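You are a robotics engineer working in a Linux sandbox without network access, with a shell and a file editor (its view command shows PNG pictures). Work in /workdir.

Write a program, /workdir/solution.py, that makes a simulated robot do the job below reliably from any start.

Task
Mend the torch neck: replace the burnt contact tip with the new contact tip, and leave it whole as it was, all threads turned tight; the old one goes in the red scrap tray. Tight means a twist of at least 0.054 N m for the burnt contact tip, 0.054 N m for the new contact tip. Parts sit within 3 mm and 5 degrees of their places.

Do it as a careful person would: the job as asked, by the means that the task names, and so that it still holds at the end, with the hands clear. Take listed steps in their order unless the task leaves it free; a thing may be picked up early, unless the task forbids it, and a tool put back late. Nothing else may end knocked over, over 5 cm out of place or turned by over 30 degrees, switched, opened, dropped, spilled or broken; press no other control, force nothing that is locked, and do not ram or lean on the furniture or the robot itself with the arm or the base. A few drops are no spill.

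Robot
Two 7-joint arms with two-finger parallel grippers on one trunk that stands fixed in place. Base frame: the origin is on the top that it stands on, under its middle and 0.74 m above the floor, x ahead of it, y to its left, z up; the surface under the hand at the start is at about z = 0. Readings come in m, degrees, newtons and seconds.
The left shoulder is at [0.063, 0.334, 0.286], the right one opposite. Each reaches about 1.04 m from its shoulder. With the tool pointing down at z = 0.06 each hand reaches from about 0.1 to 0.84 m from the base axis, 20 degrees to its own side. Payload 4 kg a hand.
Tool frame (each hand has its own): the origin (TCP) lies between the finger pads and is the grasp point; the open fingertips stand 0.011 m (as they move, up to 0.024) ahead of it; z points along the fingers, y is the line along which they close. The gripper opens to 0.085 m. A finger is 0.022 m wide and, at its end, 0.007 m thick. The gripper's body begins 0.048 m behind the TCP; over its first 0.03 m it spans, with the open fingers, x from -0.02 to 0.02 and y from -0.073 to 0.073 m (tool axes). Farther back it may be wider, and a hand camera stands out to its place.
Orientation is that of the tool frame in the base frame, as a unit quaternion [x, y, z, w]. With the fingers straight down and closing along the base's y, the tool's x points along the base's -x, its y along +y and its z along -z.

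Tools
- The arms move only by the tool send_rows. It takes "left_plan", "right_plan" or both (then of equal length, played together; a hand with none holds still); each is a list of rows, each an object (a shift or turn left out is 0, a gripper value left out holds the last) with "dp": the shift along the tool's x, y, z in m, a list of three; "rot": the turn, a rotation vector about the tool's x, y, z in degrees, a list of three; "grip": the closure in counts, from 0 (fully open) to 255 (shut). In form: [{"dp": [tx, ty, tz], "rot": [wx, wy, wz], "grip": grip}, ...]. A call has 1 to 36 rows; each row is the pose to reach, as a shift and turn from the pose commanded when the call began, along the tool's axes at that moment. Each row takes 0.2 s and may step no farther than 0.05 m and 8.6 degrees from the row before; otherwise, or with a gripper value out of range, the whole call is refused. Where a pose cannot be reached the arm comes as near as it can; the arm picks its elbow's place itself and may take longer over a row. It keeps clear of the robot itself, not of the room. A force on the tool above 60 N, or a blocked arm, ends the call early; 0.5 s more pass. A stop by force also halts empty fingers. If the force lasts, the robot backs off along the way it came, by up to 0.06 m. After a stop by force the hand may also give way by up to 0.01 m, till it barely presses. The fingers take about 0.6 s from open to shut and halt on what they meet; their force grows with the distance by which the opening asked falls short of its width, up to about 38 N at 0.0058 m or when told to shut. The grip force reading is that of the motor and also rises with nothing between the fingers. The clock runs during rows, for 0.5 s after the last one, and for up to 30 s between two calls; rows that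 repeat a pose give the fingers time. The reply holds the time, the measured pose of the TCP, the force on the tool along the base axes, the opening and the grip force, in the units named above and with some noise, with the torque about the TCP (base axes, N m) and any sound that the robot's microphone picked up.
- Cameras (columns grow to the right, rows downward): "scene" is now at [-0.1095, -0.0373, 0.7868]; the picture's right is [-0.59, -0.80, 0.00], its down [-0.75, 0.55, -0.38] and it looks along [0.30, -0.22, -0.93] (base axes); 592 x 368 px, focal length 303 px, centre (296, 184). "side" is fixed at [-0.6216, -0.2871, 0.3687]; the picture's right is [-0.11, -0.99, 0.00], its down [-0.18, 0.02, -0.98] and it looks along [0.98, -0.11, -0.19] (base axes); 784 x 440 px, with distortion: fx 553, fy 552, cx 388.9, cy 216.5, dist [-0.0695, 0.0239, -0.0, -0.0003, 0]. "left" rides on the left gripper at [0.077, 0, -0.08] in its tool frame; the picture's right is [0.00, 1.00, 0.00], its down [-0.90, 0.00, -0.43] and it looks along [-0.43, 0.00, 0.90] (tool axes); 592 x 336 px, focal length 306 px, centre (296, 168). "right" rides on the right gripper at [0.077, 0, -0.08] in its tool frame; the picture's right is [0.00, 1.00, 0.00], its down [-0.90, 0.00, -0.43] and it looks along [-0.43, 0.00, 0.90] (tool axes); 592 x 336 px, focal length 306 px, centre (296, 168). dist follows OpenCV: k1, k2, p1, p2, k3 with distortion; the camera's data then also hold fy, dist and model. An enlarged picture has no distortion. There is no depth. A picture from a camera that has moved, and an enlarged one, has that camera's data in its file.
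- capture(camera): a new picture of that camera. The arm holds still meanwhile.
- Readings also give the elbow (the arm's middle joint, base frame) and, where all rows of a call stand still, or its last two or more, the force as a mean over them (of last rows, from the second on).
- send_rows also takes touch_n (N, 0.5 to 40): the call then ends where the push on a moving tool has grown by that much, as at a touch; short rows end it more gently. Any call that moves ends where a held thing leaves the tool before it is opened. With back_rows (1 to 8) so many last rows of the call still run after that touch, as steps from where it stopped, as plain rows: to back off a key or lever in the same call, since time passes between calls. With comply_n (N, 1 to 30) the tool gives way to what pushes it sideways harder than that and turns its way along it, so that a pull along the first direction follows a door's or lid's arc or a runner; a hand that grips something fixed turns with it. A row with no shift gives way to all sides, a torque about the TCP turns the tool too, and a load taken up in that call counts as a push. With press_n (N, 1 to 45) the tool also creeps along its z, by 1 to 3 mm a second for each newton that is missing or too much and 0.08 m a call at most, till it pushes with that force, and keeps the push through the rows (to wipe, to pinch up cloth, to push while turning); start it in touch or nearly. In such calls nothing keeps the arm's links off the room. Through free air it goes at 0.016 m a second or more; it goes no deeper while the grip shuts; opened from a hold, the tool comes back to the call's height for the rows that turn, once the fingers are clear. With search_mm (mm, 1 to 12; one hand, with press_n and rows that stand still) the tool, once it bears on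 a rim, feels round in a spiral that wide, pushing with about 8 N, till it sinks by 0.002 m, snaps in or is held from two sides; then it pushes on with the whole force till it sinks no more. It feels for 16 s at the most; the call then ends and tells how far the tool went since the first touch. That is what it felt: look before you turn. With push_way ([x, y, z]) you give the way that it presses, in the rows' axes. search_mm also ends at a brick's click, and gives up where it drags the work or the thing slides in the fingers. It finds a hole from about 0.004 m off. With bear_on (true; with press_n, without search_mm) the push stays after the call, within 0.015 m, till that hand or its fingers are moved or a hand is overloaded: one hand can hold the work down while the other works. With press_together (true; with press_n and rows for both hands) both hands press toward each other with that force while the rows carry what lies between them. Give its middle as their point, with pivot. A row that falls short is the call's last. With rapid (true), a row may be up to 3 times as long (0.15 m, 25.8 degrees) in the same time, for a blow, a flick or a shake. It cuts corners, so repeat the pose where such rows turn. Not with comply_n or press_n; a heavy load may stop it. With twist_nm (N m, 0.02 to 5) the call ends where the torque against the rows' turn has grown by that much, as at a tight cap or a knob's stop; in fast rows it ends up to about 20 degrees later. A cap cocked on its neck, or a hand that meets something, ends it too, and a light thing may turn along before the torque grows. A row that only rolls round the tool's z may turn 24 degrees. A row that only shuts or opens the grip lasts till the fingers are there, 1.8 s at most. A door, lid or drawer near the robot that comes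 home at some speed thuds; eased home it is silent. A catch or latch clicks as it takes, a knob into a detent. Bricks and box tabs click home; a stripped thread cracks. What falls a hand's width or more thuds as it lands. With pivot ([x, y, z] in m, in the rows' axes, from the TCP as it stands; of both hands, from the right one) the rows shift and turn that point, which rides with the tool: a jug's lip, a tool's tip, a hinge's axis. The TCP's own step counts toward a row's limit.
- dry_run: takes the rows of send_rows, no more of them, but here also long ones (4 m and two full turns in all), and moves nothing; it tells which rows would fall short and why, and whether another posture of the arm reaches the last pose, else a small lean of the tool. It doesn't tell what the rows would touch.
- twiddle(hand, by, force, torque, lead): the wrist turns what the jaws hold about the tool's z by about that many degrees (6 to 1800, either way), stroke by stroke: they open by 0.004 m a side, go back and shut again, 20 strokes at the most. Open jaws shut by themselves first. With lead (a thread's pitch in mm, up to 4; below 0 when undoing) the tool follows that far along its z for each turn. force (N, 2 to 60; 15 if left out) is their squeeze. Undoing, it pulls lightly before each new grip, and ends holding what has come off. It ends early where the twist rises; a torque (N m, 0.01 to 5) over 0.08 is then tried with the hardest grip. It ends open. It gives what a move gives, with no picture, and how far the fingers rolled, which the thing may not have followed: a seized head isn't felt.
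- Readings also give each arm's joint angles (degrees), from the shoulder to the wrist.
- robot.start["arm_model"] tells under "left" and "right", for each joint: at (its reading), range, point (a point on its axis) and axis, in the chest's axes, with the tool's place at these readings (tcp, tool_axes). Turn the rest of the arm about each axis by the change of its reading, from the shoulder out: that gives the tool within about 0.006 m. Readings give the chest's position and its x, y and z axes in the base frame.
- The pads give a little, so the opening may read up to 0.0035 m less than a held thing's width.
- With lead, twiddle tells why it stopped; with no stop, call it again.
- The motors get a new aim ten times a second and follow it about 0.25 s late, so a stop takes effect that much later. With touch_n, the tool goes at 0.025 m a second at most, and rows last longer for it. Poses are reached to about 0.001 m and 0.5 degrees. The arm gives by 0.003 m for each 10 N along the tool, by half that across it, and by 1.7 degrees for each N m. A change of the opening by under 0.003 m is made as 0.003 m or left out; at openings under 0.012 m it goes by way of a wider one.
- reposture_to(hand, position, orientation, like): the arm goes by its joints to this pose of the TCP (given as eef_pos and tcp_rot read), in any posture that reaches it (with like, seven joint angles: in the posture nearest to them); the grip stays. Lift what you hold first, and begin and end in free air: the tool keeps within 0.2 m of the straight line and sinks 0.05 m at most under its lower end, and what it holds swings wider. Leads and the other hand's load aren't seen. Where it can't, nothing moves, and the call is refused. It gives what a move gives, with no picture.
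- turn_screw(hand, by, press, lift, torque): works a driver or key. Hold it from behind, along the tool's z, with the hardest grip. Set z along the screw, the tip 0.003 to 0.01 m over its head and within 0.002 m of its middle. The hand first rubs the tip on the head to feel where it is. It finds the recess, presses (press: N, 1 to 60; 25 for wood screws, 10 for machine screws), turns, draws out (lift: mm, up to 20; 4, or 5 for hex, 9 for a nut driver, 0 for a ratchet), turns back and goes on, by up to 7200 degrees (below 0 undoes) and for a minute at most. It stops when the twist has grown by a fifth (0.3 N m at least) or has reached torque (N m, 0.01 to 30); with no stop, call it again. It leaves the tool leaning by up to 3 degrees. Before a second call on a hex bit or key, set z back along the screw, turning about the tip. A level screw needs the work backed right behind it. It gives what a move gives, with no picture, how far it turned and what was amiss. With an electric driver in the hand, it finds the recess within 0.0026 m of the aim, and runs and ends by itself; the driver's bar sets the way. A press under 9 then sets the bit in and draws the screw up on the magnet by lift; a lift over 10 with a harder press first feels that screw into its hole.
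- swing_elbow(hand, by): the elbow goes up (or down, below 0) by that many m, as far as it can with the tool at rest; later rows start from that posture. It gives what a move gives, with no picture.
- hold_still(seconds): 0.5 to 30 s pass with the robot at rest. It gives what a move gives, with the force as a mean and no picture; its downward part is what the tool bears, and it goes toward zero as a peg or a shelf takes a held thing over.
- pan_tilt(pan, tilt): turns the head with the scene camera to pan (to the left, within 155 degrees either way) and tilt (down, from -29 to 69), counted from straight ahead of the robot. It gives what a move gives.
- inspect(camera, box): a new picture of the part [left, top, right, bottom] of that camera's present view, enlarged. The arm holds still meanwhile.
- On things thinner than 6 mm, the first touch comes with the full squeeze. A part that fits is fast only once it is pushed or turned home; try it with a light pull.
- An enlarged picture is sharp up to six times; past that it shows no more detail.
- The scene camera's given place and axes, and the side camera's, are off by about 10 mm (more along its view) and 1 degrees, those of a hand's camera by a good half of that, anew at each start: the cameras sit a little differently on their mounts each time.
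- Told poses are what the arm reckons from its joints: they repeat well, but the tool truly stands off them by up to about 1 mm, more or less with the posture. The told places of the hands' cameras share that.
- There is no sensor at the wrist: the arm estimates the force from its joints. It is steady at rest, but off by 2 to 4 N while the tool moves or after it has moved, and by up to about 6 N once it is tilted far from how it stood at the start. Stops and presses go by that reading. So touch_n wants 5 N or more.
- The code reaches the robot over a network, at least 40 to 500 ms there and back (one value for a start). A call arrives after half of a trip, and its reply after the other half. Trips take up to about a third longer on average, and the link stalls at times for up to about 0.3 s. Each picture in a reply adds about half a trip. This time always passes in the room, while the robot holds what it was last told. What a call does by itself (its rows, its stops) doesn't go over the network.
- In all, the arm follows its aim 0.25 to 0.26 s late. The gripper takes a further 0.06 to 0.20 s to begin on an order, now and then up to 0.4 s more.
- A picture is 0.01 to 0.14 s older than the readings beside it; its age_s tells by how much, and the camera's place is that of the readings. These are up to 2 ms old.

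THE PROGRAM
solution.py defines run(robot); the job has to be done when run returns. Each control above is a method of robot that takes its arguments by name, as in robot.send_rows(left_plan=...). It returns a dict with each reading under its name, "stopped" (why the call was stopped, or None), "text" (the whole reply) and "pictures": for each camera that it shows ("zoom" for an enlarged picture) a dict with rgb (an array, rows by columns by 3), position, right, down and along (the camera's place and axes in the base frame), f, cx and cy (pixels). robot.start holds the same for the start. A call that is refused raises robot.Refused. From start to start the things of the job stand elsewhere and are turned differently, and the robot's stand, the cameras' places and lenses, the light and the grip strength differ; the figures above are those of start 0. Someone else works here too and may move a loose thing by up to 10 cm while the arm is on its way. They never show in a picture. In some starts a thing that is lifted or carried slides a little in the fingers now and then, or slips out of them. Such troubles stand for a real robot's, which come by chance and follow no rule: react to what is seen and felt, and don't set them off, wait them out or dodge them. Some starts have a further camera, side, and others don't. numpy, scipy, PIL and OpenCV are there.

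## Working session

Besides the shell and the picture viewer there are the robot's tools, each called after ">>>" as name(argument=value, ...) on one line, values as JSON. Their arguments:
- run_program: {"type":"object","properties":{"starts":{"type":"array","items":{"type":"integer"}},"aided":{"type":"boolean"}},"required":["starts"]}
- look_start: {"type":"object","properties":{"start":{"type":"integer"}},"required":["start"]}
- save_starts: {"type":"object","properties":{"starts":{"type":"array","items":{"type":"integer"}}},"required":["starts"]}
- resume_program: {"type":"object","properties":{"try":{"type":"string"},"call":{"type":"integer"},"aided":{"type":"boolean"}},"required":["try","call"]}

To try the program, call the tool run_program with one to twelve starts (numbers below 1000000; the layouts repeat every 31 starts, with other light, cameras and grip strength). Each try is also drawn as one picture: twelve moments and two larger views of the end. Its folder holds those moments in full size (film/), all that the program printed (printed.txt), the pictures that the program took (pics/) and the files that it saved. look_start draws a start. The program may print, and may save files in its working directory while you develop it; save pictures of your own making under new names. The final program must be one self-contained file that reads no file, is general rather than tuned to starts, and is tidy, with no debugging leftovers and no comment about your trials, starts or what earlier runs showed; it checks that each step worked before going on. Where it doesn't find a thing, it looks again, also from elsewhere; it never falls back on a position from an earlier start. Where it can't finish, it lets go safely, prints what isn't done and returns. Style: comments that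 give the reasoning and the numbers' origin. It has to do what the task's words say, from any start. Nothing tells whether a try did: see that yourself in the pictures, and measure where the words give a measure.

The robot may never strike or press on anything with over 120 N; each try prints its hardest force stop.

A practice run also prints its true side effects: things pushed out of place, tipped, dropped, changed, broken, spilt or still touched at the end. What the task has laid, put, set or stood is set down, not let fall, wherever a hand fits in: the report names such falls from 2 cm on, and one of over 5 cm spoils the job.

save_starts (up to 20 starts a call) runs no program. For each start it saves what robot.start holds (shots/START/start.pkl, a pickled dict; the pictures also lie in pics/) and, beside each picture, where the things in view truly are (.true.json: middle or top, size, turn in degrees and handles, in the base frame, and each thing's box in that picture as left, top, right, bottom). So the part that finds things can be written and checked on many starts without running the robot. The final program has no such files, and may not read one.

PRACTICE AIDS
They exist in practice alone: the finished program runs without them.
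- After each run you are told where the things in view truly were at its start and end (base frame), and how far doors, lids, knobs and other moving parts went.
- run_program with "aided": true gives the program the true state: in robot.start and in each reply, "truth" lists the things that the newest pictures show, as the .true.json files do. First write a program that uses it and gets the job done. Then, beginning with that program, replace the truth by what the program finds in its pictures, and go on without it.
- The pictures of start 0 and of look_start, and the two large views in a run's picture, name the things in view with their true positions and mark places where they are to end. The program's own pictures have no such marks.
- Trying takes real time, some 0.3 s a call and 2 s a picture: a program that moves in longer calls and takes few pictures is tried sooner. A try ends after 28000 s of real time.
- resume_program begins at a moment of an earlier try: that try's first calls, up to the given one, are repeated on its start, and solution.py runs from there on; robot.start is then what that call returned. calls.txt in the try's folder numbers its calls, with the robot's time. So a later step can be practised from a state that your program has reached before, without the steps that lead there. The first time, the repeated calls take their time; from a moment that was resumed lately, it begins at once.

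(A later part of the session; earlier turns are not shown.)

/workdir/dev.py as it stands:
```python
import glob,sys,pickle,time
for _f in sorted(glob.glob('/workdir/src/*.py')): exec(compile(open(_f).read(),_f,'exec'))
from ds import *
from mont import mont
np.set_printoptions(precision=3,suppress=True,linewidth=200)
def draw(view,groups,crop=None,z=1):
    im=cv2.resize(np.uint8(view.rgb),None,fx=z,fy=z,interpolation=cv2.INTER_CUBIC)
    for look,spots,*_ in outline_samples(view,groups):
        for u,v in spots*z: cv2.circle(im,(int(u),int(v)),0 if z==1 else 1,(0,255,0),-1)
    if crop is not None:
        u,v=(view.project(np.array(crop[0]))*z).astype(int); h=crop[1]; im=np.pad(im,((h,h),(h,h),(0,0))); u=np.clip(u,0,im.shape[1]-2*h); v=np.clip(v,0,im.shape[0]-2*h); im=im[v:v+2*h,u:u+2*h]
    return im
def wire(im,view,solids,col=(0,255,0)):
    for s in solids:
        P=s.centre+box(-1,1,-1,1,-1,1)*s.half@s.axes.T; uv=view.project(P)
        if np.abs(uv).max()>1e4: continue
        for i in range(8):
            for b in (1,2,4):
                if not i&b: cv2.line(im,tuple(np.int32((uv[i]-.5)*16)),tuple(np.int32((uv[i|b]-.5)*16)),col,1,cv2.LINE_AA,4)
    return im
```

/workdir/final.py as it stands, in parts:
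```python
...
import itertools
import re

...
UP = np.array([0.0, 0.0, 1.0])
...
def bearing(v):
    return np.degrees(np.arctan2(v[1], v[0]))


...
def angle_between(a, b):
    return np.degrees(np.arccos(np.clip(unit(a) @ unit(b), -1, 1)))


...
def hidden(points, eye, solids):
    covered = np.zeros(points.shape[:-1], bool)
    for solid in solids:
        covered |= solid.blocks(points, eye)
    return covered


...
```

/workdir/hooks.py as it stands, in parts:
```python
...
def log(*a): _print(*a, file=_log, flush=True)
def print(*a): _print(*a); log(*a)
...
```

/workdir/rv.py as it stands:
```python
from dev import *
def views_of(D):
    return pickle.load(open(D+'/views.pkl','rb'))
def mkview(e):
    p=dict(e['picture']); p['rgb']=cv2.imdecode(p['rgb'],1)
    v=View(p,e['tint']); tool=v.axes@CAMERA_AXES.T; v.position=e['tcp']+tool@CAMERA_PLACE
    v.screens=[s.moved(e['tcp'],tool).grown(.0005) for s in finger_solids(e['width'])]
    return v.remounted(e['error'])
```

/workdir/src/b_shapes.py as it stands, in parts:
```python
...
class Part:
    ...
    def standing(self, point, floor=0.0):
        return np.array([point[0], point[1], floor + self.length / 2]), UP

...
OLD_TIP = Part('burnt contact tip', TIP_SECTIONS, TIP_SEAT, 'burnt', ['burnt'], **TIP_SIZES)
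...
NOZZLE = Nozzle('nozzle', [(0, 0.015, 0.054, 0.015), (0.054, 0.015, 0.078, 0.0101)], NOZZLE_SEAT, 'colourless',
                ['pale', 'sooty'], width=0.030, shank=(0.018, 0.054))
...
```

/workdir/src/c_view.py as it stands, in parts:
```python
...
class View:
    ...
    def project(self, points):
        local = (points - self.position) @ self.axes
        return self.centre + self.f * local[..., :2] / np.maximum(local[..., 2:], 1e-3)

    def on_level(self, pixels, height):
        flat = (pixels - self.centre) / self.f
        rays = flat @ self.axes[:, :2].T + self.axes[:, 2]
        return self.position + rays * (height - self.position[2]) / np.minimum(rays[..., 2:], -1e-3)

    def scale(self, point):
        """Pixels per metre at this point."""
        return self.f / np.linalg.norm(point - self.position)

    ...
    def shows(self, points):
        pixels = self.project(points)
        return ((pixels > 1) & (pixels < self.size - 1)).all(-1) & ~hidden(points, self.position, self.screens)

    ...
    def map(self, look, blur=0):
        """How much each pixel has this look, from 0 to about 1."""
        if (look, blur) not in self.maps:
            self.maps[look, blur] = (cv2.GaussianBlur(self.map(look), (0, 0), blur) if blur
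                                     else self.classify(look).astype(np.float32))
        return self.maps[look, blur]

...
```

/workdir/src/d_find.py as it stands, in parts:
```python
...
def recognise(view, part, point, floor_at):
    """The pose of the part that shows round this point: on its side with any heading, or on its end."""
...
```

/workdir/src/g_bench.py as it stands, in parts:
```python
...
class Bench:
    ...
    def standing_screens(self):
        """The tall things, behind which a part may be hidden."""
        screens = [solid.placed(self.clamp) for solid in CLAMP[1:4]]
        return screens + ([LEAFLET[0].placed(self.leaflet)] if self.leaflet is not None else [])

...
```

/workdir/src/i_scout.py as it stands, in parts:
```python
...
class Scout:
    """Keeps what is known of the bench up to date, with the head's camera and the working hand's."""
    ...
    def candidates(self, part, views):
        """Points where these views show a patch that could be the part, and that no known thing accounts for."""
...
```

```bash
cd /workdir && cat > t36.py <<'EOF'
from rv import *
import re
from multiprocessing import Pool
def bench_of(D):
    line=[l for l in open(D+'/log.txt') if l.startswith('   bench')][-1]
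    b=Bench()
    for k,a in re.findall(r"\('(\w+)', (array\(\[.*?\]\)|None)\)",line): setattr(b,k,eval(a,{'array':np.array}))
    b.bears=lambda p: True
    return b
NAME='burnt contact tip'
def one(D):
    out=[]; b=bench_of(D); sc=Scout.__new__(Scout); sc.bench=b
    for e in views_of(D):
        T=e['truth'].get(NAME)
        if T is None or e['width']<.02 or e['n']<60 or (T['centre'][2]>.1): continue
        v=mkview(e); c=np.array(T['centre'])
        N=e['truth'].get('torch nozzle'); b.parts={}
        if N: b.parts[NOZZLE]=NOZZLE.standing(N['centre'])
        vis=bool(v.shows(c[None])[0] and (c-v.position)@v.axes[:,2]>0 and not hidden(c,v.position,b.standing_screens()))
        if v.f<400:
            if MODE!='o': continue
            P=sc.candidates(OLD_TIP,[v]); d=[np.linalg.norm(v.project(p)-v.project(c))/v.scale(c) for p in P]
            out.append(f"{D[-3:]} {e['n']} over vis {vis} {c} dist {np.linalg.norm(c-v.position):.2f} hit {sum(x<.02 for x in d)} false {sum(x>=.02 for x in d)}")
        elif MODE=='c':
            v.screens+=b.standing_screens()
            mid=v.on_level(v.size/2,.007); near=vis and np.linalg.norm(v.project(c)-v.size/2)<.025*v.scale(c)
            p=v.on_level(v.project(c),.007) if near else mid
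            s=f"{D[-3:]} {e['n']} {'TRUE ' if near else 'false'} {c} t{T['tilt']} "
            for edge in EDGES:
                OLD_TIP.edge=edge
                pose,sup=recognise(v,OLD_TIP,p,b.floor_at)
                s+=f"| {((pose[0]-c)*1e3).round(1) if near else ''} t{angle_between(pose[1],UP):.0f} b{bearing(pose[1]):.0f} s{sup:.2f} "
            out.append(s)
    return out
MODE=sys.argv[1]; EDGES=sys.argv[2:] 
if __name__=='__main__':
    Ds=[D for D in sorted(glob.glob('runs/042_*')+glob.glob('runs/030_*')) if os.path.exists(D+'/views.pkl')]
    with Pool(2) as P:
        for o in P.map(one,Ds): print('\n'.join(o))
EOF
sed -i 's/^import re$/import re,os/' t36.py; export OMP_NUM_THREADS=1 OPENBLAS_NUM_THREADS=1; python3 t36.py o
```

```text
t73 125 over vis True [0.192 0.143 0.023] dist 0.20 hit 1 false 0
t73 130 over vis False [0.192 0.143 0.023] dist 0.27 hit 0 false 1
t74 93 over vis True [0.099 0.131 0.012] dist 0.22 hit 1 false 0
t74 98 over vis True [0.099 0.131 0.012] dist 0.27 hit 1 false 1
t74 120 over vis False [0.099 0.131 0.012] dist 0.31 hit 0 false 0
t74 128 over vis True [0.099 0.131 0.012] dist 0.34 hit 1 false 2
t74 155 over vis False [0.099 0.131 0.012] dist 0.26 hit 0 false 0
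t74 238 over vis False [0.099 0.131 0.012] dist 0.35 hit 0 false 0
t74 248 over vis False [0.099 0.131 0.012] dist 0.37 hit 0 false 0
t74 253 over vis True [0.099 0.131 0.012] dist 0.43 hit 1 false 2
t74 260 over vis True [0.099 0.131 0.012] dist 0.30 hit 1 false 0
t74 263 over vis True [0.099 0.131 0.012] dist 0.21 hit 1 false 0
t74 272 over vis False [0.099 0.131 0.012] dist 0.41 hit 0 false 0
t74 277 over vis False [0.099 0.131 0.012] dist 0.34 hit 0 false 2
t74 284 over vis False [0.099 0.131 0.012] dist 0.28 hit 0 false 0
t74 291 over vis False [0.099 0.131 0.012] dist 0.38 hit 0 false 0
t74 298 over vis False [0.099 0.131 0.012] dist 0.51 hit 0 false 0
t74 303 over vis False [0.099 0.131 0.012] dist 0.42 hit 0 false 2
t74 310 over vis False [0.099 0.131 0.012] dist 0.67 hit 0 false 1
t74 317 over vis False [0.099 0.131 0.012] dist 0.31 hit 0 false 0
t74 322 over vis False [0.099 0.131 0.012] dist 0.40 hit 0 false 0
t74 329 over vis True [0.099 0.131 0.012] dist 0.27 hit 1 false 0
t74 334 over vis True [0.099 0.131 0.012] dist 0.23 hit 1 false 1
t74 341 over vis False [0.099 0.131 0.012] dist 0.41 hit 0 false 2
t74 346 over vis False [0.099 0.131 0.012] dist 0.41 hit 0 false 2
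t74 353 over vis False [0.099 0.131 0.012] dist 0.48 hit 0 false 0
t74 358 over vis False [0.099 0.131 0.012] dist 0.47 hit 0 false 0
t74 365 over vis False [0.099 0.131 0.012] dist 0.23 hit 0 false 1
t74 368 over vis True [0.099 0.131 0.012] dist 0.23 hit 1 false 0
t74 375 over vis True [0.099 0.131 0.012] dist 0.26 hit 1 false 2
t74 382 over vis False [0.099 0.131 0.012] dist 0.49 hit 0 false 0
t74 389 over vis False [0.099 0.131 0.012] dist 0.40 hit 0 false 0
t74 392 over vis False [0.099 0.131 0.012] dist 0.28 hit 1 false 0
t74 400 over vis False [0.099 0.131 0.012] dist 0.31 hit 0 false 0
t74 403 over vis False [0.099 0.131 0.012] dist 0.30 hit 1 false 1
t74 406 over vis True [0.099 0.131 0.012] dist 0.37 hit 1 false 3
t74 418 over vis False [0.099 0.131 0.012] dist 0.43 hit 0 false 2
t74 423 over vis False [0.099 0.131 0.012] dist 0.48 hit 0 false 0
t74 430 over vis True [0.099 0.131 0.012] dist 0.29 hit 1 false 0
t74 438 over vis False [0.099 0.131 0.012] dist 0.36 hit 0 false 0
t74 441 over vis False [0.099 0.131 0.012] dist 0.34 hit 0 false 3
t74 448 over vis True [0.099 0.131 0.012] dist 0.29 hit 1 false 0
t74 455 over vis False [0.099 0.131 0.012] dist 0.25 hit 0 false 0
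t74 460 over vis False [0.099 0.131 0.012] dist 0.32 hit 0 false 1
t74 465 over vis False [0.099 0.131 0.012] dist 0.44 hit 0 false 0
t74 470 over vis False [0.099 0.131 0.012] dist 0.32 hit 0 false 0
t74 477 over vis False [0.099 0.131 0.012] dist 0.43 hit 0 false 0
t74 482 over vis False [0.099 0.131 0.012] dist 0.32 hit 0 false 0
t74 493 over vis False [0.099 0.131 0.012] dist 0.35 hit 0 false 2
t74 496 over vis True [0.099 0.131 0.012] dist 0.27 hit 1 false 0
t74 504 over vis True [0.099 0.131 0.012] dist 0.44 hit 1 false 4
t74 509 over vis True [0.099 0.131 0.012] dist 0.26 hit 1 false 0
t74 514 over vis False [0.099 0.131 0.012] dist 0.31 hit 0 false 3
t74 519 over vis False [0.099 0.131 0.012] dist 0.33 hit 0 false 2
t74 522 over vis True [0.099 0.131 0.012] dist 0.25 hit 1 false 0
t74 529 over vis True [0.099 0.131 0.012] dist 0.25 hit 1 false 1
t74 534 over vis False [0.099 0.131 0.012] dist 0.38 hit 0 false 1
t74 539 over vis False [0.099 0.131 0.012] dist 0.40 hit 0 false 0
t74 544 over vis True [0.099 0.131 0.012] dist 0.28 hit 1 false 2
t74 551 over vis False [0.099 0.131 0.012] dist 0.40 hit 0 false 0
t74 556 over vis False [0.099 0.131 0.012] dist 0.38 hit 0 false 1
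t74 563 over vis False [0.099 0.131 0.012] dist 0.42 hit 0 false 0
t74 570 over vis False [0.099 0.131 0.012] dist 0.33 hit 0 false 2
t74 575 over vis False [0.099 0.131 0.012] dist 0.50 hit 0 false 0
t74 580 over vis True [0.099 0.131 0.012] dist 0.25 hit 1 false 0
t74 585 over vis False [0.099 0.131 0.012] dist 0.24 hit 0 false 1
t74 592 over vis False [0.099 0.131 0.012] dist 0.46 hit 0 false 0
t74 597 over vis True [0.099 0.131 0.012] dist 0.23 hit 1 false 3
t74 602 over vis True [0.099 0.131 0.012] dist 0.23 hit 1 false 0
t74 609 over vis True [0.099 0.131 0.012] dist 0.26 hit 1 false 2
t74 616 over vis False [0.099 0.131 0.012] dist 0.44 hit 0 false 0
t74 621 over vis True [0.099 0.131 0.012] dist 0.28 hit 1 false 1
t74 626 over vis True [0.099 0.131 0.012] dist 0.27 hit 1 false 3
t74 629 over vis True [0.099 0.131 0.012] dist 0.23 hit 1 false 0
t74 634 over vis False [0.099 0.131 0.012] dist 0.24 hit 0 false 0
t74 639 over vis True [0.099 0.131 0.012] dist 0.22 hit 1 false 0
t74 647 over vis False [0.099 0.131 0.012] dist 0.35 hit 0 false 3
t74 652 over vis True [0.099 0.131 0.012] dist 0.27 hit 1 false 0
t74 660 over vis True [0.099 0.131 0.012] dist 0.44 hit 1 false 4
t74 665 over vis True [0.099 0.131 0.012] dist 0.26 hit 1 false 0
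t74 670 over vis False [0.099 0.131 0.012] dist 0.31 hit 1 false 2
t74 675 over vis False [0.099 0.131 0.012] dist 0.33 hit 0 false 2
t74 678 over vis True [0.099 0.131 0.012] dist 0.25 hit 1 false 0
t74 685 over vis False [0.099 0.131 0.012] dist 0.45 hit 0 false 0
t74 692 over vis True [0.099 0.131 0.012] dist 0.28 hit 1 false 0
t74 697 over vis False [0.099 0.131 0.012] dist 0.34 hit 0 false 0
t74 706 over vis False [0.099 0.131 0.012] dist 0.38 hit 0 false 0
t74 711 over vis True [0.099 0.131 0.012] dist 0.32 hit 1 false 0
t74 718 over vis False [0.099 0.131 0.012] dist 0.39 hit 0 false 1
t74 721 over vis False [0.099 0.131 0.012] dist 0.45 hit 0 false 1
t74 728 over vis False [0.099 0.131 0.012] dist 0.33 hit 0 false 3
t74 733 over vis False [0.099 0.131 0.012] dist 0.50 hit 0 false 0
t74 738 over vis True [0.099 0.131 0.012] dist 0.25 hit 1 false 0
t74 743 over vis True [0.099 0.131 0.012] dist 0.28 hit 1 false 3
t74 750 over vis False [0.099 0.131 0.012] dist 0.46 hit 0 false 0
t74 755 over vis True [0.099 0.131 0.012] dist 0.23 hit 1 false 1
t74 760 over vis True [0.099 0.131 0.012] dist 0.23 hit 1 false 0
t74 769 over vis False [0.099 0.131 0.012] dist 0.44 hit 0 false 1
t74 774 over vis True [0.099 0.131 0.012] dist 0.27 hit 1 false 2
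t74 779 over vis True [0.099 0.131 0.012] dist 0.27 hit 1 false 2
t74 782 over vis True [0.099 0.131 0.012] dist 0.23 hit 1 false 0
t74 787 over vis False [0.099 0.131 0.012] dist 0.24 hit 0 false 0
t74 792 over vis True [0.099 0.131 0.012] dist 0.22 hit 1 false 0
t75 91 over vis True [ 0.115 -0.075  0.008] dist 0.23 hit 1 false 4
t75 94 over vis True [ 0.115 -0.075  0.008] dist 0.23 hit 1 false 0
t75 119 over vis True [ 0.2   -0.364  0.012] dist 0.22 hit 1 false 0
t75 124 over vis False [ 0.2   -0.364  0.012] dist 0.39 hit 0 false 1
t75 152 over vis False [ 0.2   -0.364  0.012] dist 0.38 hit 0 false 0
t75 177 over vis False [ 0.2   -0.364  0.012] dist 0.31 hit 0 false 0
t75 197 over vis False [ 0.2   -0.364  0.012] dist 0.40 hit 0 false 0
t77 95 over vis True [ 0.076 -0.153  0.008] dist 0.22 hit 1 false 0
t77 100 over vis False [ 0.076 -0.153  0.008] dist 0.28 hit 0 false 0
t77 110 over vis True [ 0.076 -0.153  0.008] dist 0.23 hit 1 false 0
t77 117 over vis True [ 0.076 -0.153  0.008] dist 0.29 hit 1 false 9
t77 122 over vis False [ 0.076 -0.153  0.008] dist 0.42 hit 0 false 1
t77 131 over vis False [ 0.076 -0.153  0.008] dist 0.29 hit 0 false 0
t77 134 over vis True [ 0.076 -0.153  0.008] dist 0.33 hit 1 false 0
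t77 143 over vis True [ 0.076 -0.153  0.008] dist 0.23 hit 1 false 0
t77 148 over vis False [ 0.076 -0.153  0.008] dist 0.27 hit 0 false 1
t77 153 over vis True [ 0.076 -0.153  0.008] dist 0.23 hit 1 false 1
t77 168 over vis True [ 0.076 -0.153  0.008] dist 0.34 hit 0 false 1
t77 174 over vis True [ 0.076 -0.153  0.008] dist 0.29 hit 1 false 9
t77 179 over vis False [ 0.076 -0.153  0.008] dist 0.40 hit 0 false 1
t77 188 over vis True [ 0.076 -0.153  0.008] dist 0.30 hit 1 false 0
t77 195 over vis True [ 0.076 -0.153  0.008] dist 0.23 hit 1 false 1
t77 204 over vis False [ 0.076 -0.153  0.008] dist 0.29 hit 0 false 0
t77 209 over vis True [ 0.076 -0.153  0.008] dist 0.27 hit 1 false 0
t77 214 over vis False [ 0.076 -0.153  0.008] dist 0.31 hit 0 false 0
t77 219 over vis False [ 0.076 -0.153  0.008] dist 0.38 hit 0 false 0
t77 226 over vis True [ 0.076 -0.153  0.008] dist 0.35 hit 1 false 0
t77 233 over vis True [ 0.076 -0.153  0.008] dist 0.38 hit 1 false 0
t77 238 over vis True [ 0.076 -0.153  0.008] dist 0.32 hit 1 false 0
t77 247 over vis False [ 0.076 -0.153  0.008] dist 0.37 hit 0 false 0
t77 252 over vis True [ 0.076 -0.153  0.008] dist 0.32 hit 1 false 0
t77 257 over vis False [ 0.076 -0.153  0.008] dist 0.38 hit 0 false 0
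t77 264 over vis False [ 0.076 -0.153  0.008] dist 0.40 hit 0 false 0
t77 269 over vis False [ 0.076 -0.153  0.008] dist 0.43 hit 0 false 0
t78 102 over vis True [ 0.186 -0.152  0.008] dist 0.22 hit 1 false 1
t78 105 over vis False [ 0.186 -0.152  0.008] dist 0.24 hit 0 false 1
t78 115 over vis False [ 0.186 -0.152  0.008] dist 0.41 hit 0 false 0
t78 120 over vis False [ 0.186 -0.152  0.008] dist 0.39 hit 0 false 2
t78 129 over vis False [ 0.186 -0.152  0.008] dist 0.28 hit 0 false 0
t78 134 over vis False [ 0.186 -0.152  0.008] dist 0.25 hit 0 false 1
t78 139 over vis True [ 0.186 -0.152  0.008] dist 0.22 hit 1 false 0
t78 142 over vis True [ 0.186 -0.152  0.008] dist 0.23 hit 0 false 0
t78 149 over vis True [ 0.186 -0.152  0.008] dist 0.23 hit 0 false 0
t78 156 over vis False [ 0.186 -0.152  0.008] dist 0.36 hit 0 false 3
t78 159 over vis False [ 0.186 -0.152  0.008] dist 0.29 hit 0 false 0
t78 164 over vis False [ 0.186 -0.152  0.008] dist 0.33 hit 0 false 0
t78 169 over vis False [ 0.186 -0.152  0.008] dist 0.31 hit 0 false 0
t78 174 over vis False [ 0.186 -0.152  0.008] dist 0.31 hit 0 false 8
t79 96 over vis True [ 0.267 -0.389  0.012] dist 0.22 hit 1 false 0
t79 101 over vis False [ 0.267 -0.389  0.012] dist 0.37 hit 0 false 2
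t79 130 over vis False [ 0.267 -0.389  0.012] dist 0.42 hit 0 false 1
t79 152 over vis False [ 0.267 -0.389  0.012] dist 0.28 hit 0 false 0
t79 162 over vis False [ 0.267 -0.389  0.012] dist 0.31 hit 0 false 0
t79 260 over vis False [ 0.267 -0.389  0.012] dist 0.41 hit 0 false 0
t79 272 over vis False [ 0.267 -0.389  0.012] dist 0.28 hit 0 false 0
t79 279 over vis True [ 0.267 -0.389  0.012] dist 0.31 hit 1 false 0
t79 284 over vis True [ 0.267 -0.389  0.012] dist 0.28 hit 1 false 0
t79 287 over vis False [ 0.267 -0.389  0.012] dist 0.22 hit 0 false 0
t79 292 over vis True [ 0.267 -0.389  0.012] dist 0.29 hit 1 false 0
t79 299 over vis True [ 0.267 -0.389  0.012] dist 0.37 hit 1 false 0
t79 304 over vis False [ 0.267 -0.389  0.012] dist 0.39 hit 1 false 0
t79 309 over vis False [ 0.267 -0.389  0.012] dist 0.28 hit 0 false 0
t79 316 over vis False [ 0.267 -0.389  0.012] dist 0.49 hit 0 false 0
t79 321 over vis False [ 0.267 -0.389  0.012] dist 0.48 hit 0 false 0
t79 328 over vis False [ 0.267 -0.389  0.012] dist 0.43 hit 0 false 0
t79 333 over vis False [ 0.267 -0.389  0.012] dist 0.37 hit 0 false 0
t79 338 over vis False [ 0.267 -0.389  0.012] dist 0.31 hit 0 false 0
t79 343 over vis True [ 0.267 -0.389  0.012] dist 0.25 hit 1 false 0
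t79 346 over vis True [ 0.267 -0.389  0.012] dist 0.23 hit 1 false 0
t79 353 over vis False [ 0.267 -0.389  0.012] dist 0.48 hit 0 false 0
t79 358 over vis False [ 0.267 -0.389  0.012] dist 0.52 hit 0 false 0
t79 365 over vis False [ 0.267 -0.389  0.012] dist 0.40 hit 0 false 0
t79 372 over vis False [ 0.267 -0.389  0.012] dist 0.59 hit 0 false 0
t79 377 over vis True [ 0.267 -0.389  0.012] dist 0.22 hit 1 false 0
t79 386 over vis False [ 0.267 -0.389  0.012] dist 0.65 hit 0 false 0
t79 391 over vis False [ 0.267 -0.389  0.012] dist 0.57 hit 0 false 0
t79 398 over vis False [ 0.267 -0.389  0.012] dist 0.68 hit 0 false 1
t79 413 over vis False [ 0.267 -0.389  0.012] dist 0.44 hit 0 false 0
t79 421 over vis False [ 0.267 -0.389  0.012] dist 0.65 hit 0 false 2
t79 430 over vis False [ 0.267 -0.389  0.012] dist 0.68 hit 0 false 1
t79 439 over vis False [ 0.267 -0.389  0.012] dist 0.41 hit 0 false 0
t79 444 over vis False [ 0.267 -0.389  0.012] dist 0.39 hit 0 false 0
t79 451 over vis False [ 0.267 -0.389  0.012] dist 0.48 hit 0 false 1
t79 458 over vis False [ 0.267 -0.389  0.012] dist 0.45 hit 0 false 0
t79 461 over vis False [ 0.267 -0.389  0.012] dist 0.39 hit 0 false 0
t79 468 over vis False [ 0.267 -0.389  0.012] dist 0.32 hit 0 false 0
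t79 471 over vis False [ 0.267 -0.389  0.012] dist 0.28 hit 0 false 0
t79 478 over vis False [ 0.267 -0.389  0.012] dist 0.35 hit 0 false 0
t79 485 over vis False [ 0.267 -0.389  0.012] dist 0.33 hit 0 false 1
t79 490 over vis False [ 0.267 -0.389  0.012] dist 0.43 hit 0 false 0
t79 497 over vis True [ 0.267 -0.389  0.012] dist 0.30 hit 1 false 0
t79 504 over vis False [ 0.267 -0.389  0.012] dist 0.43 hit 0 false 4
t79 513 over vis True [ 0.267 -0.389  0.012] dist 0.23 hit 1 false 0
t79 518 over vis True [ 0.267 -0.389  0.012] dist 0.29 hit 1 false 0
t79 525 over vis True [ 0.267 -0.389  0.012] dist 0.24 hit 1 false 0
t79 532 over vis False [ 0.267 -0.389  0.012] dist 0.53 hit 0 false 2
t79 535 over vis False [ 0.267 -0.389  0.012] dist 0.44 hit 0 false 0
t79 542 over vis False [ 0.267 -0.389  0.012] dist 0.53 hit 0 false 0
t79 549 over vis False [ 0.267 -0.389  0.012] dist 0.56 hit 0 false 0
t79 554 over vis False [ 0.267 -0.389  0.012] dist 0.41 hit 0 false 0
t79 561 over vis False [ 0.267 -0.389  0.012] dist 0.37 hit 0 false 0
t79 568 over vis True [ 0.267 -0.389  0.012] dist 0.26 hit 1 false 0
t79 577 over vis False [ 0.267 -0.389  0.012] dist 0.59 hit 0 false 0
t79 582 over vis False [ 0.267 -0.389  0.012] dist 0.72 hit 0 false 1
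t79 601 over vis False [ 0.267 -0.389  0.012] dist 0.44 hit 0 false 0
t79 606 over vis True [ 0.267 -0.389  0.012] dist 0.30 hit 1 false 0
t79 613 over vis False [ 0.267 -0.389  0.012] dist 0.42 hit 0 false 3
t79 623 over vis True [ 0.267 -0.389  0.012] dist 0.24 hit 1 false 0
t79 626 over vis True [ 0.267 -0.389  0.012] dist 0.23 hit 1 false 0
t79 631 over vis True [ 0.267 -0.389  0.012] dist 0.23 hit 1 false 0
t79 636 over vis False [ 0.267 -0.389  0.012] dist 0.25 hit 1 false 0
t79 641 over vis True [ 0.267 -0.389  0.012] dist 0.31 hit 1 false 0
t79 648 over vis True [ 0.267 -0.389  0.012] dist 0.27 hit 1 false 0
t79 653 over vis True [ 0.267 -0.389  0.012] dist 0.27 hit 1 false 0
t79 658 over vis True [ 0.267 -0.389  0.012] dist 0.31 hit 1 false 0
t79 665 over vis False [ 0.267 -0.389  0.012] dist 0.38 hit 0 false 0
t79 672 over vis False [ 0.267 -0.389  0.012] dist 0.47 hit 0 false 0
t79 677 over vis False [ 0.267 -0.389  0.012] dist 0.39 hit 0 false 1
< truncated lines 222-268 >
...09   0.014] dist 0.21 hit 1 false 0
t80 301 over vis True [ 0.111 -0.09   0.014] dist 0.25 hit 1 false 0
t80 312 over vis True [ 0.111 -0.09   0.014] dist 0.21 hit 1 false 0
t80 315 over vis True [ 0.111 -0.09   0.014] dist 0.23 hit 1 false 0
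t80 325 over vis False [ 0.111 -0.09   0.014] dist 0.34 hit 0 false 2
t80 332 over vis True [ 0.111 -0.09   0.014] dist 0.26 hit 1 false 1
t80 339 over vis True [ 0.111 -0.09   0.014] dist 0.24 hit 1 false 0
t80 344 over vis True [ 0.111 -0.09   0.014] dist 0.25 hit 1 false 0
t80 358 over vis True [ 0.111 -0.09   0.014] dist 0.21 hit 1 false 0
t80 366 over vis True [ 0.111 -0.09   0.014] dist 0.36 hit 1 false 0
t80 371 over vis False [ 0.111 -0.09   0.014] dist 0.27 hit 0 false 1
t80 376 over vis True [ 0.111 -0.09   0.014] dist 0.24 hit 1 false 0
t80 381 over vis True [ 0.111 -0.09   0.014] dist 0.23 hit 1 false 1
t80 386 over vis True [ 0.111 -0.09   0.014] dist 0.21 hit 1 false 0
t80 391 over vis False [ 0.111 -0.09   0.014] dist 0.25 hit 0 false 0
t80 396 over vis False [ 0.111 -0.09   0.014] dist 0.22 hit 0 false 1
t80 399 over vis False [ 0.111 -0.09   0.014] dist 0.21 hit 0 false 2
t80 404 over vis True [ 0.111 -0.09   0.014] dist 0.22 hit 1 false 0
t80 411 over vis False [ 0.111 -0.09   0.014] dist 0.31 hit 0 false 0
t80 416 over vis False [ 0.111 -0.09   0.014] dist 0.29 hit 0 false 0
t80 421 over vis False [ 0.111 -0.09   0.014] dist 0.29 hit 1 false 1
t80 428 over vis False [ 0.111 -0.09   0.014] dist 0.30 hit 0 false 0
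t80 433 over vis False [ 0.111 -0.09   0.014] dist 0.42 hit 0 false 0
t80 438 over vis False [ 0.111 -0.09   0.014] dist 0.35 hit 0 false 0
t80 443 over vis False [ 0.111 -0.09   0.014] dist 0.47 hit 0 false 0
t81 96 over vis True [ 0.295 -0.439  0.012] dist 0.22 hit 1 false 0
t81 99 over vis True [ 0.295 -0.439  0.012] dist 0.25 hit 1 false 0
t81 127 over vis False [ 0.295 -0.439  0.012] dist 0.29 hit 0 false 0
t81 155 over vis False [ 0.295 -0.439  0.012] dist 0.35 hit 0 false 0
t81 254 over vis False [ 0.295 -0.439  0.012] dist 0.41 hit 0 false 3
t81 259 over vis False [ 0.295 -0.439  0.012] dist 0.51 hit 0 false 0
t81 266 over vis False [ 0.295 -0.439  0.012] dist 0.44 hit 0 false 1
t81 274 over vis False [ 0.295 -0.439  0.012] dist 0.32 hit 0 false 0
t81 279 over vis False [ 0.295 -0.439  0.012] dist 0.26 hit 0 false 0
t81 284 over vis False [ 0.295 -0.439  0.012] dist 0.31 hit 0 false 0
t81 287 over vis False [ 0.295 -0.439  0.012] dist 0.25 hit 0 false 0
t81 294 over vis False [ 0.295 -0.439  0.012] dist 0.47 hit 0 false 0
t81 299 over vis False [ 0.295 -0.439  0.012] dist 0.40 hit 0 false 0
t81 323 over vis False [ 0.295 -0.439  0.012] dist 0.52 hit 0 false 0
t81 330 over vis False [ 0.295 -0.439  0.012] dist 0.48 hit 0 false 0
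t81 333 over vis False [ 0.295 -0.439  0.012] dist 0.49 hit 0 false 3
118 86 over vis True [ 0.12  -0.181  0.067] dist 0.23 hit 1 false 2
118 91 over vis False [ 0.12  -0.181  0.067] dist 0.22 hit 0 false 0
118 98 over vis False [ 0.12  -0.181  0.067] dist 0.22 hit 0 false 4
118 106 over vis False [ 0.12  -0.181  0.067] dist 0.24 hit 0 false 0
118 111 over vis False [ 0.12  -0.181  0.067] dist 0.44 hit 0 false 1
118 120 over vis True [ 0.12  -0.181  0.067] dist 0.20 hit 0 false 0
118 127 over vis False [ 0.12  -0.181  0.067] dist 0.19 hit 0 false 0
118 132 over vis True [ 0.12  -0.181  0.067] dist 0.16 hit 0 false 0
118 139 over vis False [ 0.12  -0.181  0.067] dist 0.20 hit 0 false 0
118 144 over vis True [ 0.12  -0.181  0.067] dist 0.24 hit 0 false 0
118 157 over vis True [ 0.12  -0.181  0.067] dist 0.19 hit 1 false 2
118 162 over vis False [ 0.12  -0.181  0.067] dist 0.16 hit 0 false 0
118 172 over vis True [ 0.12  -0.181  0.067] dist 0.21 hit 0 false 0
118 177 over vis False [ 0.12  -0.181  0.067] dist 0.26 hit 0 false 1
118 182 over vis False [ 0.12  -0.181  0.067] dist 0.30 hit 0 false 1
118 189 over vis True [ 0.12  -0.181  0.067] dist 0.17 hit 0 false 0
118 194 over vis False [ 0.12  -0.181  0.067] dist 0.17 hit 0 false 1
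118 199 over vis False [ 0.12  -0.181  0.067] dist 0.22 hit 0 false 1
118 204 over vis False [ 0.12  -0.181  0.067] dist 0.18 hit 0 false 1
118 207 over vis False [ 0.12  -0.181  0.067] dist 0.24 hit 0 false 1
118 212 over vis False [ 0.12  -0.181  0.067] dist 0.28 hit 0 false 3
118 217 over vis False [ 0.12  -0.181  0.067] dist 0.37 hit 0 false 0
118 224 over vis True [ 0.12  -0.181  0.067] dist 0.17 hit 1 false 0
118 229 over vis False [ 0.12  -0.181  0.067] dist 0.36 hit 0 false 0
118 234 over vis False [ 0.12  -0.181  0.067] dist 0.30 hit 0 false 2
118 239 over vis False [ 0.12  -0.181  0.067] dist 0.36 hit 0 false 0
118 244 over vis False [ 0.12  -0.181  0.067] dist 0.29 hit 0 false 0
118 249 over vis False [ 0.12  -0.181  0.067] dist 0.40 hit 0 false 0
118 254 over vis False [ 0.12  -0.181  0.067] dist 0.26 hit 0 false 3
118 261 over vis False [ 0.12  -0.181  0.067] dist 0.45 hit 0 false 0
118 264 over vis False [ 0.12  -0.181  0.067] dist 0.29 hit 0 false 1
118 271 over vis True [ 0.12  -0.181  0.067] dist 0.16 hit 1 false 0
118 277 over vis False [ 0.12  -0.181  0.067] dist 0.28 hit 0 false 1
118 280 over vis False [ 0.12  -0.181  0.067] dist 0.20 hit 0 false 1
118 287 over vis False [ 0.12  -0.181  0.067] dist 0.26 hit 0 false 3
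118 290 over vis True [ 0.12  -0.181  0.067] dist 0.17 hit 1 false 0
118 295 over vis False [ 0.12  -0.181  0.067] dist 0.17 hit 0 false 1
118 300 over vis False [ 0.12  -0.181  0.067] dist 0.22 hit 0 false 2
118 305 over vis False [ 0.12  -0.181  0.067] dist 0.18 hit 0 false 1
118 308 over vis False [ 0.12  -0.181  0.067] dist 0.25 hit 0 false 2
118 315 over vis False [ 0.12  -0.181  0.067] dist 0.28 hit 0 false 5
118 320 over vis False [ 0.12  -0.181  0.067] dist 0.37 hit 0 false 1
118 327 over vis True [ 0.12  -0.181  0.067] dist 0.17 hit 1 false 0
118 332 over vis False [ 0.12  -0.181  0.067] dist 0.36 hit 0 false 0
118 335 over vis False [ 0.12  -0.181  0.067] dist 0.36 hit 0 false 0
118 340 over vis False [ 0.12  -0.181  0.067] dist 0.29 hit 0 false 0
118 345 over vis False [ 0.12  -0.181  0.067] dist 0.40 hit 0 false 0
118 350 over vis False [ 0.12  -0.181  0.067] dist 0.26 hit 0 false 3
118 357 over vis False [ 0.12  -0.181  0.067] dist 0.45 hit 0 false 0
118 360 over vis False [ 0.12  -0.181  0.067] dist 0.29 hit 0 false 1

120 92 over vis True [ 0.104 -0.254  0.008] dist 0.23 hit 1 false 0
120 122 over vis False [0.126 0.002 0.008] dist 0.18 hit 1 false 2
120 127 over vis True [0.126 0.002 0.008] dist 0.21 hit 1 false 1
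120 137 over vis True [0.126 0.002 0.008] dist 0.22 hit 1 false 1
120 142 over vis False [0.126 0.002 0.008] dist 0.31 hit 0 false 1
120 149 over vis False [0.126 0.002 0.008] dist 0.30 hit 0 false 0
120 152 over vis True [0.126 0.002 0.008] dist 0.35 hit 1 false 1
120 159 over vis False [0.126 0.002 0.008] dist 0.26 hit 0 false 3
120 164 over vis True [0.126 0.002 0.008] dist 0.20 hit 1 false 1
120 167 over vis True [0.126 0.002 0.008] dist 0.30 hit 1 false 1
120 174 over vis False [0.126 0.002 0.008] dist 0.25 hit 1 false 2
120 177 over vis True [0.126 0.002 0.008] dist 0.22 hit 1 false 1
120 182 over vis True [0.126 0.002 0.008] dist 0.18 hit 1 false 1
120 189 over vis False [0.126 0.002 0.008] dist 0.35 hit 0 false 0
120 194 over vis True [0.126 0.002 0.008] dist 0.21 hit 1 false 2
120 201 over vis False [0.126 0.002 0.008] dist 0.37 hit 0 false 0
120 204 over vis False [0.126 0.002 0.008] dist 0.27 hit 0 false 0
120 207 over vis True [0.126 0.002 0.008] dist 0.22 hit 1 false 2
120 214 over vis False [0.126 0.002 0.008] dist 0.40 hit 0 false 0
120 219 over vis True [0.126 0.002 0.008] dist 0.31 hit 1 false 1
120 255 over vis False [ 0.437 -0.098 -0.732] dist 0.92 hit 0 false 2
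120 265 over vis True [ 0.437 -0.098 -0.732] dist 1.03 hit 0 false 1
120 270 over vis False [ 0.437 -0.098 -0.732] dist 1.10 hit 0 false 2
120 275 over vis False [ 0.437 -0.098 -0.732] dist 1.02 hit 0 false 2
120 278 over vis True [ 0.437 -0.098 -0.732] dist 1.01 hit 0 false 0
120 283 over vis True [ 0.437 -0.098 -0.732] dist 0.98 hit 0 false 0
120 286 over vis True [ 0.437 -0.098 -0.732] dist 0.97 hit 0 false 2
120 291 over vis True [ 0.437 -0.098 -0.732] dist 1.04 hit 0 false 2
120 298 over vis True [ 0.437 -0.098 -0.732] dist 1.07 hit 0 false 2
120 305 over vis True [ 0.437 -0.098 -0.732] dist 1.04 hit 0 false 1
120 310 over vis True [ 0.437 -0.098 -0.732] dist 1.03 hit 0 false 1
120 317 over vis True [ 0.437 -0.098 -0.732] dist 1.15 hit 0 false 1
120 322 over vis False [ 0.437 -0.098 -0.732] dist 1.16 hit 0 false 2
120 327 over vis False [ 0.437 -0.098 -0.732] dist 1.10 hit 0 false 0
120 332 over vis False [ 0.437 -0.098 -0.732] dist 1.16 hit 0 false 1
120 337 over vis False [ 0.437 -0.098 -0.732] dist 1.06 hit 0 false 3
120 344 over vis False [ 0.437 -0.098 -0.732] dist 1.01 hit 0 false 0
120 349 over vis True [ 0.437 -0.098 -0.732] dist 1.04 hit 0 false 0
120 356 over vis True [ 0.437 -0.098 -0.732] dist 1.09 hit 0 false 0
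120 369 over vis True [ 0.437 -0.098 -0.732] dist 1.07 hit 0 false 0
120 377 over vis False [ 0.437 -0.098 -0.732] dist 1.02 hit 0 false 2
120 382 over vis False [ 0.437 -0.098 -0.732] dist 1.01 hit 0 false 1
120 387 over vis True [ 0.437 -0.098 -0.732] dist 1.12 hit 0 false 1
120 394 over vis True [ 0.437 -0.098 -0.732] dist 1.01 hit 0 false 0
120 399 over vis True [ 0.437 -0.098 -0.732] dist 1.08 hit 0 false 3
120 406 over vis True [ 0.437 -0.098 -0.732] dist 1.04 hit 0 false 3
120 411 over vis True [ 0.437 -0.098 -0.732] dist 1.02 hit 0 false 1
120 418 over vis False [ 0.437 -0.098 -0.732] dist 1.05 hit 0 false 1
120 425 over vis True [ 0.437 -0.098 -0.732] dist 0.99 hit 0 false 0
120 428 over vis True [ 0.437 -0.098 -0.732] dist 0.99 hit 0 false 1
120 435 over vis True [ 0.437 -0.098 -0.732] dist 1.02 hit 0 false 0
120 442 over vis False [ 0.437 -0.098 -0.732] dist 1.09 hit 0 false 1
120 447 over vis True [ 0.437 -0.098 -0.732] dist 1.16 hit 0 false 2
120 454 over vis False [ 0.437 -0.098 -0.732] dist 1.10 hit 0 false 1
120 457 over vis True [ 0.437 -0.098 -0.732] dist 1.01 hit 0 false 0
120 466 over vis False [ 0.437 -0.098 -0.732] dist 0.99 hit 0 false 1
120 473 over vis True [ 0.437 -0.098 -0.732] dist 1.06 hit 0 false 1
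120 480 over vis False [ 0.437 -0.098 -0.732] dist 1.16 hit 0 false 0
120 485 over vis False [ 0.437 -0.098 -0.732] dist 1.06 hit 0 false 4
120 492 over vis False [ 0.437 -0.098 -0.732] dist 1.07 hit 0 false 0
120 499 over vis False [ 0.437 -0.098 -0.732] dist 1.16 hit 0 false 0
120 504 over vis False [ 0.437 -0.098 -0.732] dist 1.02 hit 0 false 0
120 507 over vis False [ 0.437 -0.098 -0.732] dist 1.03 hit 0 false 0
120 520 over vis True [ 0.437 -0.098 -0.732] dist 1.06 hit 0 false 1
120 525 over vis True [ 0.437 -0.098 -0.732] dist 1.08 hit 0 false 1
120 535 over vis True [ 0.437 -0.098 -0.732] dist 1.09 hit 0 false 1
120 540 over vis True [ 0.437 -0.098 -0.732] dist 1.11 hit 0 false 3
120 547 over vis False [ 0.437 -0.098 -0.732] dist 1.02 hit 0 false 2
120 550 over vis True [ 0.437 -0.098 -0.732] dist 0.97 hit 0 false 0
120 555 over vis False [ 0.437 -0.098 -0.732] dist 1.02 hit 0 false 0
120 560 over vis True [ 0.437 -0.098 -0.732] dist 0.98 hit 0 false 1
120 567 over vis True [ 0.437 -0.098 -0.732] dist 1.10 hit 0 false 2
120 572 over vis True [ 0.437 -0.098 -0.732] dist 1.10 hit 0 false 1
120 579 over vis True [ 0.437 -0.098 -0.732] dist 1.05 hit 0 false 1
120 586 over vis False [ 0.437 -0.098 -0.732] dist 1.04 hit 0 false 1
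120 591 over vis False [ 0.437 -0.098 -0.732] dist 1.02 hit 0 false 1
120 598 over vis False [ 0.437 -0.098 -0.732] dist 1.16 hit 0 false 0
120 603 over vis False [ 0.437 -0.098 -0.732] dist 1.11 hit 0 false 1
120 610 over vis False [ 0.437 -0.098 -0.732] dist 1.07 hit 0 false 0
120 619 over vis False [ 0.437 -0.098 -0.732] dist 1.16 hit 0 false 0
120 624 over vis False [ 0.437 -0.098 -0.732] dist 1.02 hit 0 false 0
120 627 over vis False [ 0.437 -0.098 -0.732] dist 1.03 hit 0 false 0
121 112 over vis True [ 0.176 -0.193  0.008] dist 0.21 hit 1 false 0
121 142 over vis True [ 0.154 -0.075  0.008] dist 0.25 hit 1 false 0
121 174 over vis True [ 0.238 -0.175  0.008] dist 0.19 hit 1 false 0
121 209 over vis False [ 0.763 -0.377 -0.732] dist 1.09 hit 0 false 0
121 216 over vis False [ 0.763 -0.377 -0.732] dist 1.23 hit 0 false 0
121 226 over vis True [ 0.763 -0.377 -0.732] dist 1.28 hit 0 false 0
121 233 over vis False [ 0.763 -0.377 -0.732] dist 1.23 hit 0 false 0
121 238 over vis True [ 0.763 -0.377 -0.732] dist 1.10 hit 0 false 0
121 243 over vis False [ 0.763 -0.377 -0.732] dist 1.19 hit 0 false 1
121 250 over vis False [ 0.763 -0.377 -0.732] dist 1.14 hit 0 false 0
121 257 over vis False [ 0.763 -0.377 -0.732] dist 1.18 hit 0 false 2
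121 260 over vis False [ 0.763 -0.377 -0.732] dist 1.19 hit 0 false 0
121 265 over vis False [ 0.763 -0.377 -0.732] dist 1.13 hit 0 false 0
121 270 over vis False [ 0.763 -0.377 -0.732] dist 1.15 hit 0 false 0
121 275 over vis False [ 0.763 -0.377 -0.732] dist 1.20 hit 0 false 0
121 280 over vis False [ 0.763 -0.377 -0.732] dist 1.17 hit 0 false 0
122 100 over vis True [ 0.127 -0.117  0.008] dist 0.20 hit 1 false 0
122 103 over vis True [ 0.127 -0.117  0.008] dist 0.21 hit 1 false 0
122 129 over vis True [-0.033 -0.192  0.008] dist 0.20 hit 1 false 0
122 135 over vis True [-0.033 -0.192  0.008] dist 0.28 hit 1 false 0
122 140 over vis False [-0.033 -0.192  0.008] dist 0.43 hit 0 false 0
122 147 over vis True [-0.033 -0.192  0.008] dist 0.26 hit 1 false 0
122 154 over vis True [-0.033 -0.192  0.008] dist 0.29 hit 1 false 0
122 159 over vis False [-0.033 -0.192  0.008] dist 0.41 hit 0 false 2
122 168 over vis False [-0.033 -0.192  0.008] dist 0.26 hit 1 false 0
122 173 over vis True [-0.033 -0.192  0.008] dist 0.21 hit 1 false 0
122 178 over vis False [-0.033 -0.192  0.008] dist 0.24 hit 0 false 1
122 183 over vis True [-0.033 -0.192  0.008] dist 0.21 hit 1 false 0
122 188 over vis False [-0.033 -0.192  0.008] dist 0.29 hit 0 false 0
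122 195 over vis False [-0.033 -0.192  0.008] dist 0.38 hit 0 false 0
122 200 over vis False [-0.033 -0.192  0.008] dist 0.40 hit 0 false 0
122 209 over vis False [-0.033 -0.192  0.008] dist 0.32 hit 0 false 0
122 212 over vis True [-0.033 -0.192  0.008] dist 0.25 hit 0 false 0
123 89 over vis True [ 0.037 -0.063  0.008] dist 0.30 hit 1 false 0
123 94 over vis True [ 0.037 -0.063  0.008] dist 0.30 hit 1 false 0
123 126 over vis True [ 0.027 -0.063  0.008] dist 0.21 hit 1 false 0
123 131 over vis True [ 0.027 -0.063  0.008] dist 0.22 hit 1 false 0
123 160 over vis True [ 0.221 -0.168  0.008] dist 0.22 hit 1 false 0
123 183 over vis True [ 0.113 -0.037  0.008] dist 0.22 hit 1 false 1
123 193 over vis True [ 0.113 -0.037  0.008] dist 0.22 hit 1 false 0
123 196 over vis True [ 0.113 -0.037  0.008] dist 0.22 hit 1 false 1
123 223 over vis True [ 0.115 -0.041  0.008] dist 0.22 hit 1 false 0
123 249 over vis True [ 0.115 -0.041  0.008] dist 0.22 hit 1 false 2
```

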